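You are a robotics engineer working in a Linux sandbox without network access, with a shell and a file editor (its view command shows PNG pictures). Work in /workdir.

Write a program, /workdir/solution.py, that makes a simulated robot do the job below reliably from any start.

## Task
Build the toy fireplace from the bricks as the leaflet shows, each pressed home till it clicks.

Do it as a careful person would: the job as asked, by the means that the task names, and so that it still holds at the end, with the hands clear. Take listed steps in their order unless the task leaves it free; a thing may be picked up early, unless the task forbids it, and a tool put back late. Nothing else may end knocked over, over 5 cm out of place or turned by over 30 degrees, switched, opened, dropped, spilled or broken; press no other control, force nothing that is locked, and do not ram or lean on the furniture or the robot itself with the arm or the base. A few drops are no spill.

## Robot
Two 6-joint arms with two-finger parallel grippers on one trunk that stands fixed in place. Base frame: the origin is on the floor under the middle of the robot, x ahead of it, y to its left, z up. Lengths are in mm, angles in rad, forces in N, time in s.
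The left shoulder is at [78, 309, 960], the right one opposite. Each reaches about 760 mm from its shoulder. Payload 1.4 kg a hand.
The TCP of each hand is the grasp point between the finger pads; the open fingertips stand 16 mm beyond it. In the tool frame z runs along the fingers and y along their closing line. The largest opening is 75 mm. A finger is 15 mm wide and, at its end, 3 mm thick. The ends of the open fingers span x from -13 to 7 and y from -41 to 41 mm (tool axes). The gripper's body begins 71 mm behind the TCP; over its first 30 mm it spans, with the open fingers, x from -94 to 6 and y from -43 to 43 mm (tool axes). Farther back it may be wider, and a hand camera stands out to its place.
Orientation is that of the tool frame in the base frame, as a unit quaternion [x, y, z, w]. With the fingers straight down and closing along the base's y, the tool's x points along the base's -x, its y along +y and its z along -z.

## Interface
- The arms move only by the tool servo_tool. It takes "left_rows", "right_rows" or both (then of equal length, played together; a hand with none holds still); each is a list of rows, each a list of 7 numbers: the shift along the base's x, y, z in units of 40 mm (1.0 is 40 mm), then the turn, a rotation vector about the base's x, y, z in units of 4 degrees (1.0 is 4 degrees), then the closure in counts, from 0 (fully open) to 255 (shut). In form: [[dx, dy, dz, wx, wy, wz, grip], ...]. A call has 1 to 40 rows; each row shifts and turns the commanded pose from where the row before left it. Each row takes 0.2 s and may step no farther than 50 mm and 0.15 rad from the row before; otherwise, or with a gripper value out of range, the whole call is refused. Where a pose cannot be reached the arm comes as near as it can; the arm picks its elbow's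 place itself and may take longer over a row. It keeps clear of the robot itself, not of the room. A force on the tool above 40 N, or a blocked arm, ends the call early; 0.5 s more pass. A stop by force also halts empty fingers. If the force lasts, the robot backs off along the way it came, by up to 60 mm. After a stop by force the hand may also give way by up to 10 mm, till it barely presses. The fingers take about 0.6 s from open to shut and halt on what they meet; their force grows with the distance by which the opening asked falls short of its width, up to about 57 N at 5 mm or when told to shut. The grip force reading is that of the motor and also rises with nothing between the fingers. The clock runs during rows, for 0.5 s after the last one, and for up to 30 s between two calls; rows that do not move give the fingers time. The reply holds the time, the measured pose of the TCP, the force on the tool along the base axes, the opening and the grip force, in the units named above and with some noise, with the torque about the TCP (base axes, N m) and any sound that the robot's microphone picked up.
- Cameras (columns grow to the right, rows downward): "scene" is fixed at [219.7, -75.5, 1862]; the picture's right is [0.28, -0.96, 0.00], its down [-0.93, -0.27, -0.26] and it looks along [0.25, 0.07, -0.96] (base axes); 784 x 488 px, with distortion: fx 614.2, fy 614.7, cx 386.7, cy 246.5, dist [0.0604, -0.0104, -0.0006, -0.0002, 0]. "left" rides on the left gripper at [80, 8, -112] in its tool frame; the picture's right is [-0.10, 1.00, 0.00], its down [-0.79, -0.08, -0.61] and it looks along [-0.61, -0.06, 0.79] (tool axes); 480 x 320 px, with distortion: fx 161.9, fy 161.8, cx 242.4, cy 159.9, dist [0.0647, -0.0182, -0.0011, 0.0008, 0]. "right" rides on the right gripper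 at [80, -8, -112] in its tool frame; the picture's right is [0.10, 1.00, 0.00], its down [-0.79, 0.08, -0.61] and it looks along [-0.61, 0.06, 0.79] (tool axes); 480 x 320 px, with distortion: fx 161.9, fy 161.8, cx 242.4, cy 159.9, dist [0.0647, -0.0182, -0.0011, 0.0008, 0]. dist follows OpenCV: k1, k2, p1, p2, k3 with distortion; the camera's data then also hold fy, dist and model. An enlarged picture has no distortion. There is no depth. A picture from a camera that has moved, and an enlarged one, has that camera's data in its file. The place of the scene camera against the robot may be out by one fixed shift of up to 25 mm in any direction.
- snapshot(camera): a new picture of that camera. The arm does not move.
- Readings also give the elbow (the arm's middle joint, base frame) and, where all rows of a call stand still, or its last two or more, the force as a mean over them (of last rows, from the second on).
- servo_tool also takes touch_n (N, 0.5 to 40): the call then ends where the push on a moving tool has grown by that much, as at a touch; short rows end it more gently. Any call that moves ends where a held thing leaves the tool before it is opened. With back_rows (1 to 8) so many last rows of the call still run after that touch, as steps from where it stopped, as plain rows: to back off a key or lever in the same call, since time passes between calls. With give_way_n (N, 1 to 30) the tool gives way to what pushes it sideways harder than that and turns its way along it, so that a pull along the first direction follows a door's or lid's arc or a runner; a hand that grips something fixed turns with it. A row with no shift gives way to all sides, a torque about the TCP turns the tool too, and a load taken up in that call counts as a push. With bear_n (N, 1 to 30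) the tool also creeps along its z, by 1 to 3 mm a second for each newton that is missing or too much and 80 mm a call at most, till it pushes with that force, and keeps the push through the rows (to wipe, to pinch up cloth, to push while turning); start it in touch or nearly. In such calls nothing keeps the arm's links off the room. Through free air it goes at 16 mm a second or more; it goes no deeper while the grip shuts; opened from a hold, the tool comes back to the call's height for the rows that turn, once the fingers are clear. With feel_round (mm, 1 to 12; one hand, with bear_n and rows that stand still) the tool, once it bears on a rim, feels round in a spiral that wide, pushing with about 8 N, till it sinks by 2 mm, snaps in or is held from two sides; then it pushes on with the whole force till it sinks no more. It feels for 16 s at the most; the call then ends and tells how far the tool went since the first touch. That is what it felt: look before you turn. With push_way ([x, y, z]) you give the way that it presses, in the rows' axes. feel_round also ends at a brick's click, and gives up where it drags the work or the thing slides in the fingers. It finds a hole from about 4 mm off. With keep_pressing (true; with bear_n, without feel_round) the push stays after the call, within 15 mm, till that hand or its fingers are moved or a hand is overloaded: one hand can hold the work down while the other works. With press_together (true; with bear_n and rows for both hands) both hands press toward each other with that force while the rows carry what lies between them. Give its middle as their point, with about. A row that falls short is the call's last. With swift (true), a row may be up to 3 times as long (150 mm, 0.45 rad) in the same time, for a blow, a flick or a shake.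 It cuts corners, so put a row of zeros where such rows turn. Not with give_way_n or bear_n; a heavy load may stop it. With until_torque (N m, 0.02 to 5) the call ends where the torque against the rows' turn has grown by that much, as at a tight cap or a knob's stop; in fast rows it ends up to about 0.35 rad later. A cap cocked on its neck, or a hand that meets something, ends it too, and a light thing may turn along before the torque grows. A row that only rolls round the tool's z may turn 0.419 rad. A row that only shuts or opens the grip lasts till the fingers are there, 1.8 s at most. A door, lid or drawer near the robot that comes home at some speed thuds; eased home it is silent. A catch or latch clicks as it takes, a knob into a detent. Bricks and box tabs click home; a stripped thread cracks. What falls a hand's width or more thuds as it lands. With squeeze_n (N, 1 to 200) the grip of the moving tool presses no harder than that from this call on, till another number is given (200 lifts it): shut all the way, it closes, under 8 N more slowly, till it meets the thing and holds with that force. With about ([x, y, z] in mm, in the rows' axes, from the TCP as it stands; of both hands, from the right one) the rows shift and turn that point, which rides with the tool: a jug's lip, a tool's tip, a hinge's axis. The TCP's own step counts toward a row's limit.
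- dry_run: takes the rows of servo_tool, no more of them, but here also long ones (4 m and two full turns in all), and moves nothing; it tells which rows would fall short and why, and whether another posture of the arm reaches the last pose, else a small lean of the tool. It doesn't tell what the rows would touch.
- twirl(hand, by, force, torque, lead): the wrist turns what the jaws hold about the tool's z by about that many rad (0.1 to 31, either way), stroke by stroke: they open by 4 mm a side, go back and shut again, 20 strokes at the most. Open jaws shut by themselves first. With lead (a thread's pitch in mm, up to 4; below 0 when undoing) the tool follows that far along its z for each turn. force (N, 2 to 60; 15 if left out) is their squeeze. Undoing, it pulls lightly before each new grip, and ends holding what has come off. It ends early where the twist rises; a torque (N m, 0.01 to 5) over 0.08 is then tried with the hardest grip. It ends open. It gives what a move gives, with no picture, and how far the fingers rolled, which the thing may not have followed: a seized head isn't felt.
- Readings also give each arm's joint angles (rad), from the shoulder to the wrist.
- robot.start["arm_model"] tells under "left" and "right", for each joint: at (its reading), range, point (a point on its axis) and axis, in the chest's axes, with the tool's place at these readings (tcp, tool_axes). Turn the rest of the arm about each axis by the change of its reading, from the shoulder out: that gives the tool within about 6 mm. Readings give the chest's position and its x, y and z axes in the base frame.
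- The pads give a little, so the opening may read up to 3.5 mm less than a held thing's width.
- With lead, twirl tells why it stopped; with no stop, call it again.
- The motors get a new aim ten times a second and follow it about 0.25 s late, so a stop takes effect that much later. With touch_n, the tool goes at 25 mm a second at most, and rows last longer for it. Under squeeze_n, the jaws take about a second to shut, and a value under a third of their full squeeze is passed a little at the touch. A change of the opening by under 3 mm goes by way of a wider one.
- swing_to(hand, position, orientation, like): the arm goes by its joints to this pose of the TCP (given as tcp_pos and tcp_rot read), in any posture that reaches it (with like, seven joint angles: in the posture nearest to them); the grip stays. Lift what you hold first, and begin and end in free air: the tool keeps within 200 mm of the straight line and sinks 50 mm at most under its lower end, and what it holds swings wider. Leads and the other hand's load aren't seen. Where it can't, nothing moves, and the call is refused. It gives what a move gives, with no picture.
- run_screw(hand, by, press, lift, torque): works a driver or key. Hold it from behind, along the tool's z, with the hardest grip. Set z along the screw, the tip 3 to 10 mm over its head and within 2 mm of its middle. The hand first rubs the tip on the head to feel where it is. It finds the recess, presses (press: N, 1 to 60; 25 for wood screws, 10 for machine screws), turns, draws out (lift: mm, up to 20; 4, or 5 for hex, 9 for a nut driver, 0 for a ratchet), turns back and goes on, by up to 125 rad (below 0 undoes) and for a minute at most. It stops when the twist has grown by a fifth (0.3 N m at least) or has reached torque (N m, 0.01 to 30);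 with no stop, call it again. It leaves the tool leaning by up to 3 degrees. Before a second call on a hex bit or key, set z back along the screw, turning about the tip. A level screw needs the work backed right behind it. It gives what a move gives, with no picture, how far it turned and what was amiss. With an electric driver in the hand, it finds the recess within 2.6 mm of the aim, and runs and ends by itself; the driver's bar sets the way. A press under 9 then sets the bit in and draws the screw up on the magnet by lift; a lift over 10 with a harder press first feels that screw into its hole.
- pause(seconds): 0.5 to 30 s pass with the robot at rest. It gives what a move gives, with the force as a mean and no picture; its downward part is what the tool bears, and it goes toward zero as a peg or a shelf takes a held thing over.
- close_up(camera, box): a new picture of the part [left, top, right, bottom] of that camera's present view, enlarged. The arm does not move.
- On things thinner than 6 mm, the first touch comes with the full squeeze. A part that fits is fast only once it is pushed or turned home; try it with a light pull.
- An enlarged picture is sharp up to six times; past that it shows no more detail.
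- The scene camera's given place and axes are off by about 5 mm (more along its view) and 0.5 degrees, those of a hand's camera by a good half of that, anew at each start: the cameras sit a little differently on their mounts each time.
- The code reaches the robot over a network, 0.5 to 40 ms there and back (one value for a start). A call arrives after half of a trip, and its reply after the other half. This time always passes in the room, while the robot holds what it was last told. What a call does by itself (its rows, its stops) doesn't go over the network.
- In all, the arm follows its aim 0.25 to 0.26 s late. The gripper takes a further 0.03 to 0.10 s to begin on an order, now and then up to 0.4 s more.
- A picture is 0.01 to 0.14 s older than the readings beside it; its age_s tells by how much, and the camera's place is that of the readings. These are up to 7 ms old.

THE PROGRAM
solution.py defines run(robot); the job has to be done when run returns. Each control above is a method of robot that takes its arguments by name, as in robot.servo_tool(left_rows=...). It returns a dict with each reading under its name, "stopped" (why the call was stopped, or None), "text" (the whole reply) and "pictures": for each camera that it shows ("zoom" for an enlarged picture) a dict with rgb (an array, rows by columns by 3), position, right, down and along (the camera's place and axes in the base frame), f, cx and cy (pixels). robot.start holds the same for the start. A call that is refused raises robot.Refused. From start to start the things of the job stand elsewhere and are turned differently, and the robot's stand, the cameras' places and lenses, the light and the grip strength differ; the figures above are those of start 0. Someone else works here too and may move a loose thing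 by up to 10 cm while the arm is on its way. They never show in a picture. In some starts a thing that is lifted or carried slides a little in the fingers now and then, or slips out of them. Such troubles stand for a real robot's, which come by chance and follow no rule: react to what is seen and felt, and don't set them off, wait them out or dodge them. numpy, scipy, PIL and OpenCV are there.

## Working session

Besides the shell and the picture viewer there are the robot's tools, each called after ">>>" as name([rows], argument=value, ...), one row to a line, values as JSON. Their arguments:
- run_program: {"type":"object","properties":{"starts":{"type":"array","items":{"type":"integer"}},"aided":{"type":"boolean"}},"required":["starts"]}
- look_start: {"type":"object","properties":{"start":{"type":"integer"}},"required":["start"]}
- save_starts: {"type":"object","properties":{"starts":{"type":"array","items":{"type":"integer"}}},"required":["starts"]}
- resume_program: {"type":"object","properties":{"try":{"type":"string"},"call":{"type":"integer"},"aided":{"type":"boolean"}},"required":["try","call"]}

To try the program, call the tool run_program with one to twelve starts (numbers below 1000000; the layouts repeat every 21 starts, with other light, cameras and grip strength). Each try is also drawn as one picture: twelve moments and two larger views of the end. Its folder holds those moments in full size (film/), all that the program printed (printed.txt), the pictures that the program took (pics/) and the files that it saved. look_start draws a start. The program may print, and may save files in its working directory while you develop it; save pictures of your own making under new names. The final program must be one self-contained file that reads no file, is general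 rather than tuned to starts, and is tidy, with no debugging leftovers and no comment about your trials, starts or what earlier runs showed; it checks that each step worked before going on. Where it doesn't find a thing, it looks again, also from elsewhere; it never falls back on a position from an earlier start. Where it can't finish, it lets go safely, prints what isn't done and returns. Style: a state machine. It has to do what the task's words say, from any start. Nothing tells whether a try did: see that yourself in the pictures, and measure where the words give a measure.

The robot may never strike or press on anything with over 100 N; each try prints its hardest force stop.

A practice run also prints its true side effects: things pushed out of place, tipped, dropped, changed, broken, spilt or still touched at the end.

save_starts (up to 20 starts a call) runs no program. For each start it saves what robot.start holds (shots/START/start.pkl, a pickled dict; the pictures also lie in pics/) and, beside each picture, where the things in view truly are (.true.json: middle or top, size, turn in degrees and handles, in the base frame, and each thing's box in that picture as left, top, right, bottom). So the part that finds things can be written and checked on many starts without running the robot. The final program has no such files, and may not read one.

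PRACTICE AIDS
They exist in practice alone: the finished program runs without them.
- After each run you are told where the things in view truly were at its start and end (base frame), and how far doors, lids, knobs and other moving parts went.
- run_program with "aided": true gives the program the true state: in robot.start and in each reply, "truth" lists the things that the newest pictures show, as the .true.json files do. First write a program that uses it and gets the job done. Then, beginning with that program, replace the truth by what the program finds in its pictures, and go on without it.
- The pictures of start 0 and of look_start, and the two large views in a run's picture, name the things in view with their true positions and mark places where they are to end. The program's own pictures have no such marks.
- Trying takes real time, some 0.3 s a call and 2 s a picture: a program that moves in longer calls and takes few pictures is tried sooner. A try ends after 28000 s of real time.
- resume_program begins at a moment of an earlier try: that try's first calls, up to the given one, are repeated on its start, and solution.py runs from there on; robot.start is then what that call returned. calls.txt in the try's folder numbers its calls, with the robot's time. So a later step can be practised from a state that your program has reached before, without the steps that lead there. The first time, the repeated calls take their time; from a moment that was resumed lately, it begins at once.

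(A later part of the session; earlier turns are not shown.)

```bash
cd /workdir && cat build.sh && wc -l src/*.py exp/*.py && cat src/a_base.py src/b_shapes.py
```

```text
#!/bin/bash
cd /workdir
if [ -z "$1" ]; then cat src/[a-z]_*.py > solution.py; else cat src/[a-z]_*.py > solution.py; for f in "$@"; do cat exp/$f.py >> solution.py; done; fi
cat src/[a-z]_*.py > lib.py
python3 -m py_compile solution.py
  148 src/a_base.py
  139 src/b_shapes.py
  252 src/c_vision.py
  214 src/d_arm.py
  137 src/e_table.py
  272 src/f_plan.py
   33 exp/calib.py
   31 exp/common.py
  105 exp/phys0.py
   34 exp/phys1.py
   20 exp/push.py
   30 exp/rec.py
   28 exp/small.py
   59 exp/surv.py
 1502 total
"""Builds the toy fireplace of the leaflet on the green base plate."""
import enum
import functools
import itertools

import cv2
import numpy as np
from scipy.spatial import ConvexHull, cKDTree
from scipy.spatial.transform import Rotation

# ---------------------------------------------------------------- poses (4 x 4, mm)

UP = np.array([0.0, 0.0, 1.0])
DEG = np.pi / 180


def pose(place=(0, 0, 0), axes=np.eye(3)):
    T = np.eye(4)
    T[:3, :3], T[:3, 3] = axes, place
    return T


def shift(x=0.0, y=0.0, z=0.0):
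    return pose((x, y, z))


def turn(x=0.0, y=0.0, z=0.0):
    return pose(axes=cv2.Rodrigues(np.array([x, y, z], float))[0])


def inv(T):
    return pose(-T[:3, :3].T @ T[:3, 3], T[:3, :3].T)


def carry(T, points):
    return np.asarray(points, float) @ T[:3, :3].T + T[:3, 3]


def from_twist(v):
    return shift(*v[:3]) @ turn(*v[3:])


def to_twist(T):
    return np.r_[T[:3, 3], Rotation.from_matrix(T[:3, :3]).as_rotvec()]


def between(a, b, t):
    spin = to_twist(b @ inv(a))[3:]
    return pose(a[:3, 3] + (b - a)[:3, 3] * t, (turn(*(spin * t)) @ a)[:3, :3])


def yaw_of(T):
    return np.arctan2(T[1, 0] - T[0, 1], T[0, 0] + T[1, 1])


def lean_of(T):
    return np.arccos(np.clip(T[2, 2], -1, 1))


def wrap(angle, period=2 * np.pi):
    return (angle + period / 2) % period - period / 2


def levelled(T, z=None):
    return shift(T[0, 3], T[1, 3], T[2, 3] if z is None else z) @ turn(z=yaw_of(T))


def nearest_twin(T, like, period):
    """Of the poses that a brick's symmetry makes look alike, the one nearest to the given one."""
    return T @ turn(z=period * round(yaw_of(inv(T) @ like) / period))


def norm(v):
    return np.linalg.norm(v, axis=-1)


def unit(v):
    return v / np.maximum(norm(v), 1e-9)[..., None]


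def dot(a, b):
    return (a * b).sum(-1)


FINGERS_DOWN = turn(y=np.pi)


# ---------------------------------------------------------------- kinematics

class Chain:
    """The six joints of one arm: a turret, three parallel hinges and a two-joint wrist."""

    def __init__(self, model, chest):
        used = [i for i, axis in enumerate(model["axis"]) if norm(np.array(axis)) > 0.5]
        self.at = np.array(model["at"])[used]
        self.limits = np.array(model["range"])[used]
        self.points = carry(chest, np.array(model["point"])[used])
        self.axes = unit(np.array(model["axis"])[used] @ chest[:3, :3].T)
        self.tool = chest @ pose(model["tcp"], Rotation.from_matrix(np.array(model["tool_axes"]).T).as_matrix())
        p, a = self.points, self.axes
        self.foot = p[0, :2]
        self.wrist = carry(inv(self.tool), p[4] + a[4] * dot(p[5] - p[4], a[4]))
        self.shoulder = np.array([norm(p[1, :2] - self.foot), p[1, 2]])
        self.upper, self.fore = norm(p[2] - p[1]), norm(p[3] - p[2])
        self.drop = norm(np.cross(p[3] - p[4], a[4]))
        out = unit(np.r_[p[3, :2] - self.foot, 0])
        side = np.cross(UP, out)
        self.signs = np.sign(dot(a, np.array([UP, side, side, side, out, self.tool[:3, 2]])))
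        self.zero = self.at - self.signs * self._angles(self.tool[None])[0][0]

    def _angles(self, T):
        wrist = T[:, :3, :3] @ self.wrist + T[:, :3, 3]
        flat = wrist[:, :2] - self.foot
        out = np.c_[unit(flat), np.zeros(len(T))]
        side = np.cross(UP, out)
        z = T[:, :3, 2]
        pitch = np.arctan2(-dot(z, out), -z[:, 2])
        fifth = out * np.cos(pitch)[:, None] - UP * np.sin(pitch)[:, None]
        r = norm(flat) + self.drop * np.sin(pitch) - self.shoulder[0]
        h = wrist[:, 2] + self.drop * np.cos(pitch) - self.shoulder[1]
        span = np.hypot(r, h)
        elbow = np.arccos(np.clip((span ** 2 - self.upper ** 2 - self.fore ** 2)
                                  / (2 * self.upper * self.fore), -1, 1))
        lift = np.arctan2(r, h) - np.arctan2(self.fore * np.sin(elbow), self.upper + self.fore * np.cos(elbow))
        roll = np.arctan2(dot(T[:, :3, 1], fifth), -dot(T[:, :3, 0], fifth))
        angles = np.c_[np.arctan2(flat[:, 1], flat[:, 0]), lift, elbow, pitch - lift - elbow,
                       np.arcsin(np.clip(dot(z, side), -1, 1)), roll]
        return angles, self.upper + self.fore - span

    def joints(self, T):
        return self.zero + self.signs * self._angles(T[None])[0][0]

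    def room(self, poses, offsets=0):
        """For each tool pose, the least distance of a joint from its end (rad); below 0 it is out of reach."""
        angles, slack = self._angles(np.reshape(poses, (-1, 4, 4)))
        q = self.zero + self.signs * angles - offsets
        ends = np.minimum(q - self.limits[:, 0], self.limits[:, 1] - q).min(1)
        return np.minimum(ends, (slack - 2) / 100).reshape(np.shape(poses)[:-2])

    def forward(self, q):
        """The tool's pose, and each joint's point and axis."""
        T, points, axes = np.eye(4), [], []
        for p, a, angle in zip(self.points, self.axes, q - self.at):
            points.append(carry(T, p))
            axes.append(T[:3, :3] @ a)
            T = T @ pose(p) @ turn(*(a * angle)) @ pose(-p)
        return T @ self.tool, np.array(points), np.array(axes)


# ---------------------------------------------------------------- the bricks and the leaflet

PITCH, BRICK, PLATE = 16.0, 19.2, 6.4
STUD_RADIUS, STUD_BORE, STUD_HEIGHT = 4.65, 2.9, 4.25
SEAM = 0.2


def prism(profile, half_width):
    return np.array([(x, y, z) for y in (-half_width, half_width) for x, z in profile], float)


def line_samples(a, b, spacing=1.2):
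    count = max(2, int(norm(b - a) / spacing))
    along = (np.arange(count)[:, None] + 0.5) / count
    return np.c_[a + along * (b - a), np.tile(unit(b - a), (count, 1))]


def ring_samples(centre, radius, count):
    a = (np.arange(count) + 0.5) * 2 * np.pi / count
    return np.c_[centre + radius * np.c_[np.cos(a), np.sin(a), 0 * a], -np.sin(a), np.cos(a), 0 * a]


class Solid:
    """A convex body."""

    def __init__(self, corners, planes=None):
        self.corners = np.asarray(corners, float)
        self.planes = np.unique(ConvexHull(corners).equations.round(6), axis=0) if planes is None else planes

    def moved(self, T):
        return Solid(carry(T, self.corners), self.planes @ inv(T))

    def gap(self, points):
        return (points @ self.planes[:, :3].T + self.planes[:, 3]).max(-1)

    def hides(self, points, margin):
        """Which of the points it hides from an eye at the origin, when grown by the margin."""
        rate = points @ self.planes[:, :3].T
        rate[np.abs(rate) < 1e-9] = 1e-9
        t = (margin - self.planes[:, 3]) / rate
        return np.where(rate < 0, t, 0).max(1) < np.minimum(np.where(rate > 0, t, 1).min(1), 1)


class Shape:
    """A kind of brick. Its origin is the middle of its underside; x runs along it, and down a slope."""

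    def __init__(self, name, colour, nx, ny, height, form="box"):
        self.name, self.colour, self.height, self.form = name, np.array(colour), height, form
        self.half = a, b = np.array([nx, ny]) * PITCH / 2 - SEAM
        count = {"slope": 1, "round": 24}.get(form, 4 if nx == ny else 2)
        self.period = 2 * np.pi / count
        self.twins = np.array([turn(z=k * self.period) for k in range(count)])
        cells = [((i - (nx - 1) / 2) * PITCH, (j - (ny - 1) / 2) * PITCH, height)
                 for i in range(nx) for j in range(ny)]
        self.studs = np.array([c for c in cells if form != "slope" or c[0] < 0])
        if form == "round":
            edges = [ring_samples((0, 0, z), a, 40) for z in (0, height)]
            self.solids = [Solid(np.vstack(edges)[::2, :3])]
        else:
            profile = [(-a, 0), (a, 0), (a, height), (-a, height)]
            parts = [profile]
            if form == "slope":
                profile = [(-a, 0), (a, 0), (a, 4.0), (0, height), (-a, height)]
                parts = [profile]
            elif form == "arch":
                leg, crown = a - PITCH + 2 * SEAM, height - PLATE
                profile = [(leg, 0), (a, 0), (a, height), (-a, height), (-a, 0), (-leg, 0)]
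                parts = [[(s * leg, 0), (s * a, 0), (s * a, height), (s * leg, height)] for s in (-1, 1)]
                parts.append([(-a, crown), (a, crown), (a, height), (-a, height)])
            self.solids = [Solid(prism(part, b)) for part in parts]
            c, n = prism(profile, b), len(profile)
            edges = [line_samples(c[i], c[i + n]) for i in range(n)]
            edges += [line_samples(c[i + k], c[(i + 1) % n + k]) for i in range(n - (form == "arch")) for k in (0, n)]
        outline = sum(map(len, edges))
        for stud in self.studs:
            top = stud + UP * STUD_HEIGHT
            edges += [ring_samples(top, STUD_RADIUS, 16), ring_samples(top, STUD_BORE, 16),
                      ring_samples(stud, STUD_RADIUS, 8)]
        self.edges = np.vstack(edges)
        self.edges[:, 2] = np.maximum(self.edges[:, 2], SEAM)
        self.on_stud = np.arange(len(self.edges)) >= outline
        self.corners = np.vstack([s.corners for s in self.solids])
        self.radius = norm(self.corners[:, :2]).max()
        self.middle = UP * (height + STUD_HEIGHT / 2) / 2
        self.hull = Solid(self.edges[ConvexHull(self.edges[:, :3]).vertices, :3])
        self.skin = self.edges[::2, :3]


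def alone(shape):
    return [(shape, np.eye(4))]


# A colour is a tint (red, green, blue) and a brightness, as logarithms against those of the table.
GREY, IVORY = (0.06, -0.02, -0.04, -0.3), (0.09, -0.01, -0.08, 0.08)
BASE = Shape("green base plate", (-0.3, 0.6, -0.3, -0.8), 10, 6, PLATE)
BLACK = Shape("black 1x4 brick", (0.06, -0.01, -0.05, -1.25), 4, 1, BRICK)
FLAME = Shape("orange sloped brick", (0.78, -0.02, -0.76, -0.2), 2, 2, BRICK, "slope")
HEARTH = Shape("beige 2x3 plate", (0.26, 0.04, -0.3, -0.1), 3, 2, PLATE)
RED = Shape("red 2x2 brick", (0.87, -0.38, -0.49, -0.67), 2, 2, BRICK)
ARCH = Shape("white arch", IVORY, 6, 2, BRICK, "arch")
WHITE = Shape("white 1x2 brick", IVORY, 2, 1, BRICK)
MANTEL = Shape("brown 2x4 plate", (0.44, -0.03, -0.41, -1.0), 4, 2, PLATE)
HOOD = Shape("grey sloped brick", GREY, 2, 2, BRICK, "slope")
CHIMNEY = Shape("grey 2x2 brick", GREY, 2, 2, BRICK)
CANDLE = Shape("yellow round brick", (0.63, 0.23, -0.86, -0.48), 1, 1, BRICK, "round")


class Goal:
    """A brick's place on the base plate, by the column and the row (from the back) of its middle."""

    def __init__(self, shape, column, row, height=0.0, yaw=0):
        self.shape = shape
        self.place = shift((column - 4.5) * PITCH, (2.5 - row) * PITCH, PLATE + height) @ turn(z=yaw * DEG)


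SHELF = 3 * BRICK + PLATE
LEAFLET = (
    (Goal(BLACK, 4.5, 0),),
    (Goal(BLACK, 4.5, 0, BRICK),),
    (Goal(FLAME, 4.5, 1.5, yaw=-90),),
    (Goal(HEARTH, 3, 3.5), Goal(HEARTH, 6, 3.5)),
    (Goal(RED, 1.5, 1.5), Goal(RED, 7.5, 1.5)),
    (Goal(RED, 1.5, 1.5, BRICK), Goal(RED, 7.5, 1.5, BRICK)),
    (Goal(ARCH, 4.5, 1.5, 2 * BRICK), Goal(WHITE, 1, 1.5, 2 * BRICK, 90), Goal(WHITE, 8, 1.5, 2 * BRICK, 90)),
    (Goal(MANTEL, 2.5, 1.5, 3 * BRICK), Goal(MANTEL, 6.5, 1.5, 3 * BRICK)),
    (Goal(HOOD, 3.5, 1.5, SHELF, 180), Goal(HOOD, 5.5, 1.5, SHELF)),
    (Goal(CHIMNEY, 4.5, 1.5, SHELF + BRICK), Goal(CANDLE, 1, 2, SHELF), Goal(CANDLE, 8, 2, SHELF)),
)
GOALS = [goal for step in LEAFLET for goal in step]
KINDS = list(dict.fromkeys(goal.shape for goal in GOALS))


def parts_of(built):
    return alone(BASE) + [(goal.shape, goal.place) for goal in built]


def skin_of(parts):
    return np.vstack([np.zeros((0, 3))] + [carry(place, shape.skin) for shape, place in parts])
```

```bash
cd /workdir && cat src/c_vision.py
```

```text
# ---------------------------------------------------------------- fitting models to pictures

class Picture:
    """An enlarged picture, which has no distortion."""

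    def __init__(self, data):
        self.rgb = np.ascontiguousarray(data["rgb"])
        self.f, self.centre = float(data["f"]), np.array([data["cx"], data["cy"]]) - 0.5
        self.lens = np.array([[self.f, 0, self.centre[0]], [0, self.f, self.centre[1]], [0, 0, 1]])
        self.size = np.array(self.rgb.shape[1::-1])
        axes = Rotation.from_matrix(np.c_[data["right"], data["down"], data["along"]]).as_matrix()
        self.read = pose(data["position"], axes)
        self.soft = cv2.GaussianBlur(self.rgb.astype(np.float32), (0, 0), 0.7) + 20
        self._maps = None

    def edge_maps(self):
        """For eight directions of the normal, how plain an edge each pixel has."""
        if self._maps is None:
            dx, dy = (cv2.Sobel(np.log(self.soft), cv2.CV_32F, *way) / 8 for way in ((1, 0), (0, 1)))
            xx, yy, xy = (dx * dx).mean(2), (dy * dy).mean(2), (dx * dy).mean(2)
            power = xx + yy + 1e-12
            plain = power / (power + 0.035 ** 2)
            maps = [plain * np.clip(((xx - yy) * np.cos(a) + 2 * xy * np.sin(a)) / power, -0.2, 1)
                    for a in np.arange(8, dtype=np.float32) * np.float32(np.pi / 4)]
            self._maps = np.array([cv2.GaussianBlur(m, (0, 0), 1.0) for m in maps])
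            self._maps[:, [0, -1]] = self._maps[:, :, [0, -1]] = 0
        return self._maps

    def project(self, points):
        return self.centre + self.f * points[..., :2] / np.maximum(points[..., 2:], 1)

    def rays(self, pixels):
        flat = (np.asarray(pixels, float) - self.centre) / self.f
        return np.concatenate([flat, np.ones_like(flat[..., :1])], -1)

    def shows(self, pixels, border=2):
        return ((pixels > border) & (pixels < self.size - 1 - border)).all(-1)

    def slopes(self, pixels, normals, offsets):
        """The strength of an edge across each normal, at each offset along it."""
        along = normals[:, ::-1] * (-1, 1)
        change = level = 0
        for side, way in itertools.product((-1.3, 0, 1.3), (-1, 1)):
            at = (pixels + side * along)[:, None] + (offsets + way * 0.75)[None, :, None] * normals[:, None]
            value = cv2.remap(self.soft, at.astype(np.float32), None, cv2.INTER_LINEAR, borderMode=cv2.BORDER_REPLICATE)
            change, level = change + way * value / 3, level + value / 6
        return norm(change / level.mean(1, keepdims=True)) / np.sqrt(3)


class Outline:
    """Points on the edges of a body that a picture should show; T takes the body's frame to the camera's."""

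    def __init__(self, picture, edges, owner=None, on_stud=None):
        self.picture, self.points, self.tangents, self.owner = picture, edges[:, :3], edges[:, 3:], owner
        self.on_stud = np.zeros(len(edges), bool) if on_stud is None else on_stud

    def __len__(self):
        return len(self.points)

    def drawn(self, T):
        """The edge points in the camera's frame, their pixels, and the edges' normals in the picture."""
        seen = carry(T, self.points)
        pixels = self.picture.project(seen)
        along = unit(self.picture.project(seen + 0.1 * self.tangents @ T[:3, :3].T) - pixels)
        return seen, pixels, along[:, ::-1] * (-1, 1)

    def match(self, pixels, normals, reach):
        """For each point, the offset of the likeliest edge along its normal, and how plain that edge is."""
        step = 0.5 if reach < 4 else 1.0
        offsets = np.arange(-np.ceil(reach) - step, np.ceil(reach) + 1.5 * step, step)
        s = self.picture.slopes(pixels, normals, offsets)
        before, here, after = s[:, :-2], s[:, 1:-1], s[:, 2:]
        plain = here ** 2 / (here ** 2 + 0.05 ** 2) * ((here >= before) & (here > after))
        best = (plain * np.sqrt(here) * np.exp(-(offsets[1:-1] / reach) ** 2)).argmax(1)
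        pick = np.arange(len(s)), best
        bend = np.minimum(before[pick] - 2 * here[pick] + after[pick], -1e-9)
        return offsets[1:-1][best] + step * np.clip((before[pick] - after[pick]) / (2 * bend), -0.5, 0.5), plain[pick]

    def support(self, T):
        """For each point, from 0 to 1, how well the picture bears it out."""
        _, pixels, normals = self.drawn(T)
        offset, plain = self.match(pixels, normals, 2)
        return plain * np.exp(-0.5 * (offset / 1.0) ** 2)

    def refine(self, T, reaches, spread, prior=None):
        """Draws the edges onto the picture's. The spread (mm, rad) ties the pose to the prior."""
        prior = T if prior is None else prior
        stiffness = np.diag(1 / np.asarray(spread, float) ** 2)
        for reach in reaches:
            seen, pixels, normals = self.drawn(T)
            offset, plain = self.match(pixels, normals, reach)
            pull = np.c_[normals, -dot(normals, seen[:, :2]) / seen[:, 2]] * (self.picture.f / seen[:, 2:])
            pull = pull @ T[:3, :3]
            J = np.c_[pull, np.cross(self.points, pull)]
            strayed, change = to_twist(inv(prior) @ T), np.zeros(6)
            for scale in (reach / 2, reach / 3, reach / 4):
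                scale = max(scale, 0.6)
                weight = plain / (1 + ((offset - J @ change) / scale) ** 2) / (3 * scale) ** 2
                self.information = J.T @ (J * weight[:, None]) + stiffness
                change = np.linalg.solve(self.information, J.T @ (weight * offset) - stiffness @ strayed)
            T = T @ from_twist(change)
        return T

    def search(self, T, span, step, turns=(0,), axes=(0, 1, 5), count=1):
        """The best poses on a grid of shifts along two axes and turns about a third (numbered as in a twist)."""
        maps = self.picture.edge_maps()
        grid = np.arange(-int(span / step), int(span / step) + 1) * step
        shifts = np.stack(np.meshgrid(grid, grid, indexing="ij"), -1).reshape(-1, 2).astype(np.float32)
        chosen = np.concatenate([group[np.linspace(0, len(group) - 1, min(len(group), 170)).astype(int)]
                                 for group in (np.flatnonzero(self.on_stud), np.flatnonzero(~self.on_stud))])
        found = []
        for angle in turns:
            spun = from_twist(np.eye(6)[axes[2]] * angle)
            seen, _, normals = (values[chosen] for values in self.drawn(T @ spun))
            ways = np.round(np.arctan2(normals[:, 1], normals[:, 0]) / np.pi * len(maps)).astype(int) % len(maps)
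            moved = seen.astype(np.float32) + (shifts @ T[:3, list(axes[:2])].T.astype(np.float32))[:, None]
            u, v = np.clip(self.picture.project(moved) + 0.5, 0, self.picture.size - 1).astype(int).T
            score = maps[ways[:, None], v, u].mean(0)
            peaks = np.flatnonzero(score >= cv2.dilate(score.reshape(len(grid), -1), np.ones((5, 5))).ravel())
            for k in peaks[np.argsort(-score[peaks])[:count]]:
                found.append((score[k], T @ pose(shifts[k] @ np.eye(3)[list(axes[:2])]) @ spun))
        return [T for _, T in sorted(found, key=lambda item: -item[0])[:count]]


def trace(picture, parts, T, screens=(), margin=1.5):
    """The outline of rigidly joined bricks, (shape, place) each; T takes their frame to the camera's."""
    eye = inv(T)[:3, 3]
    edges, owner, on_stud = [], [], []
    for index, (shape, place) in enumerate(parts):
        own, flags = shape.edges, shape.on_stud
        if shape.form == "round":
            side = unit(np.cross(carry(inv(place), eye), UP)) * shape.half[0]
            own = np.vstack([own] + [line_samples(s * side, s * side + UP * shape.height, 0.8) for s in (-1, 1)])
            flags = np.r_[flags, np.zeros(len(own) - len(flags), bool)]
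        edges.append(np.c_[carry(place, own[:, :3]), own[:, 3:] @ place[:3, :3].T])
        owner.append(np.full(len(own), index))
        on_stud.append(flags)
    edges, owner, on_stud = np.vstack(edges), np.concatenate(owner), np.concatenate(on_stud)
    seen = carry(T, edges[:, :3])
    keep = np.flatnonzero((seen[:, 2] > 20) & picture.shows(picture.project(seen), 4))
    bodies = [(solid.moved(T @ place), -0.12) for shape, place in parts for solid in shape.solids]
    for solid, grown in [(screen, margin) for screen in screens] + bodies:
        keep = keep[~solid.hides(seen[keep], grown)]
    studs = np.vstack([carry(place, shape.studs) for shape, place in parts])
    keep = keep[~behind_studs(edges[keep, :3], eye, studs)]
    return Outline(picture, edges[keep], owner[keep], on_stud[keep])


def behind_studs(points, eye, studs):
    hidden = np.zeros(len(points), bool)
    for level in np.unique(studs[:, 2].round(1)):
        row = studs[np.abs(studs[:, 2] - level) < 0.1]
        near = np.flatnonzero((points[:, 2] < level + STUD_HEIGHT - 0.2) & (points[:, 2] > level - 25))
        p = points[near]
        run = (eye - p)[:, :2] / np.maximum(eye[2] - p[:, 2:], 1)
        to = row[None, :, :2] - p[:, None, :2]
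        rise = dot(to, run[:, None]) / np.maximum(dot(run, run), 1e-9)[:, None]
        rise = np.clip(rise, np.maximum(level - p[:, 2:], 0), level + STUD_HEIGHT - p[:, 2:])
        hidden[near] |= (norm(to - rise[..., None] * run[:, None]) < STUD_RADIUS - 0.1).any(1)
    return hidden


def fingertip_edges(side, width):
    """The outline of the end of one finger as the hand's camera sees it, in the tool frame."""
    strokes = [((6, 2.9, 14.5), (6, 7.6, -11.5), 1.0), ((6, 0.7, 16), (6, 2.2, 16), 0.1),
               ((5, 0, 16.3), (-6, 0, 16.3), 0.5)]
    place = lambda p: np.array([p[0], side * (width / 2 + p[1]), p[2]])
    return np.vstack([line_samples(place(a), place(b), spacing) for a, b, spacing in strokes])


def find_fingers(picture, mount, width):
    """The camera's true pose on the hand, from where it sees the fingertips; None if they are not plain."""
    T, rows, sums = inv(mount), [], []
    for side in (-1, 1):
        outline = Outline(picture, fingertip_edges(side, width))
        tip = np.array([6, side * (width / 2 + 1.5), 16])
        ray = unit(carry(outline.search(T, 9, 0.2)[0], tip))
        across = np.eye(3) - np.outer(ray, ray)
        rows.append(across)
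        sums.append(-across @ T[:3, :3] @ tip)
    T = pose(np.linalg.lstsq(np.vstack(rows), np.concatenate(sums), rcond=None)[0], T[:3, :3])
    outline = Outline(picture, np.vstack([fingertip_edges(side, width) for side in (-1, 1)]))
    T = outline.refine(T, (5, 3, 2, 2), (3, 3, 3, 0.003, 1e-4, 0.003))
    if outline.support(T).mean() > 0.6 and norm(inv(T)[:3, 3] - mount[:3, 3]) < 14:
        return inv(T)
    return None


def green_mask(rgb):
    r, g, b = np.moveaxis(cv2.GaussianBlur(rgb, (0, 0), 1).astype(np.float32), 2, 0)
    mask = ((g > 1.25 * r + 3) & (g > 1.3 * b + 3) & (g * g > 2.2 * r * b)).astype(np.uint8)
    return cv2.morphologyEx(mask, cv2.MORPH_CLOSE, np.ones((3, 3)))


def on_level(picture, camera, pixels, z):
    """Where the rays through the pixels meet the level z."""
    rays = picture.rays(pixels) @ camera[:3, :3].T
    return camera[:3, 3] + rays * ((z - camera[2, 3]) / np.minimum(rays[..., 2:], -1e-3))


def find_base(picture, camera, screens=()):
    """The bare base plate's pose in the camera's frame, from its colour and corners; None if not seen."""
    count, labels, stats, _ = cv2.connectedComponentsWithStats(green_mask(picture.rgb))
    level = camera[2, 3] - 300
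    corners = np.c_[np.array([(-1, -1), (1, -1), (1, 1), (-1, 1)]) * (BASE.half + 1), np.full(4, 4.0)]
    for label in 1 + np.argsort(-stats[1:, cv2.CC_STAT_AREA])[:2]:
        hull = cv2.convexHull(cv2.findNonZero((labels == label).astype(np.uint8)))
        if len(hull) < 5:
            continue
        flat = on_level(picture, camera, hull[:, 0], level)[:, :2].astype(np.float32)
        middle, size, angle = cv2.minAreaRect(flat)
        if not 1.25 * min(size) < max(size) < 2.2 * min(size):
            continue
        T = inv(camera) @ shift(*middle, level) @ turn(z=(angle + 90 * (size[0] < size[1])) * DEG)
        T[:3, 3] *= (2 * BASE.half.sum() + 4) / sum(size)
        T = T @ shift(z=-4)
        quad = cv2.approxPolyN(hull.astype(np.float32), 4).reshape(-1, 2).astype(float)
        drawn = picture.project(carry(T, corners))
        quad = min((np.roll(quad[::way], k, 0) for k in range(4) for way in (1, -1)),
                   key=lambda q: norm(q - drawn).sum())
        _, spin, place = cv2.solvePnP(corners, quad, picture.lens, None, to_twist(T)[3:].copy(), T[:3, 3].copy(), True)
        for T in (from_twist(np.r_[place.ravel(), spin.ravel()]), T):
            fit = fit_parts(picture, [(BASE, np.eye(4))], T, screens, 5, (30, 30, 30, 0.3, 0.3, 0.3), (7, 6, 5, 4))
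            if fit.quality > 0.62 and lean_of(camera @ fit.T) < 12 * DEG:
                return fit.T
    return None


class Fit:
    def __init__(self, T, outline):
        self.T, self.outline = T, outline
        self.support = outline.support(T) if len(outline) > 20 else np.zeros(len(outline))
        self.quality = self.support.mean() if len(outline) > 20 else 0.0


def fit_parts(picture, parts, T, screens, span, spread, reaches=(5, 4), turns=(0,), axes=(0, 1, 5), count=1):
    """Searches round the pose T, then refines the best finds; gives the one the picture bears out best."""
    outline = trace(picture, parts, T, screens)
    if len(outline) <= 20:
        return Fit(T, outline)
    step = max(1.5 * carry(T, outline.points)[:, 2].mean() / picture.f, span / 25)
    fits = []
    for start in outline.search(T, span, step, turns, axes, count) if span else [T]:
        guess = start
        for stage in (tuple(reaches) + (3,), (3, 2, 2, 1.5)):
            outline = trace(picture, parts, guess, screens)
            if len(outline) > 20:
                guess = outline.refine(guess, stage, spread, start)
        fits.append(Fit(guess, outline))
    return max(fits, key=lambda fit: fit.quality)
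```

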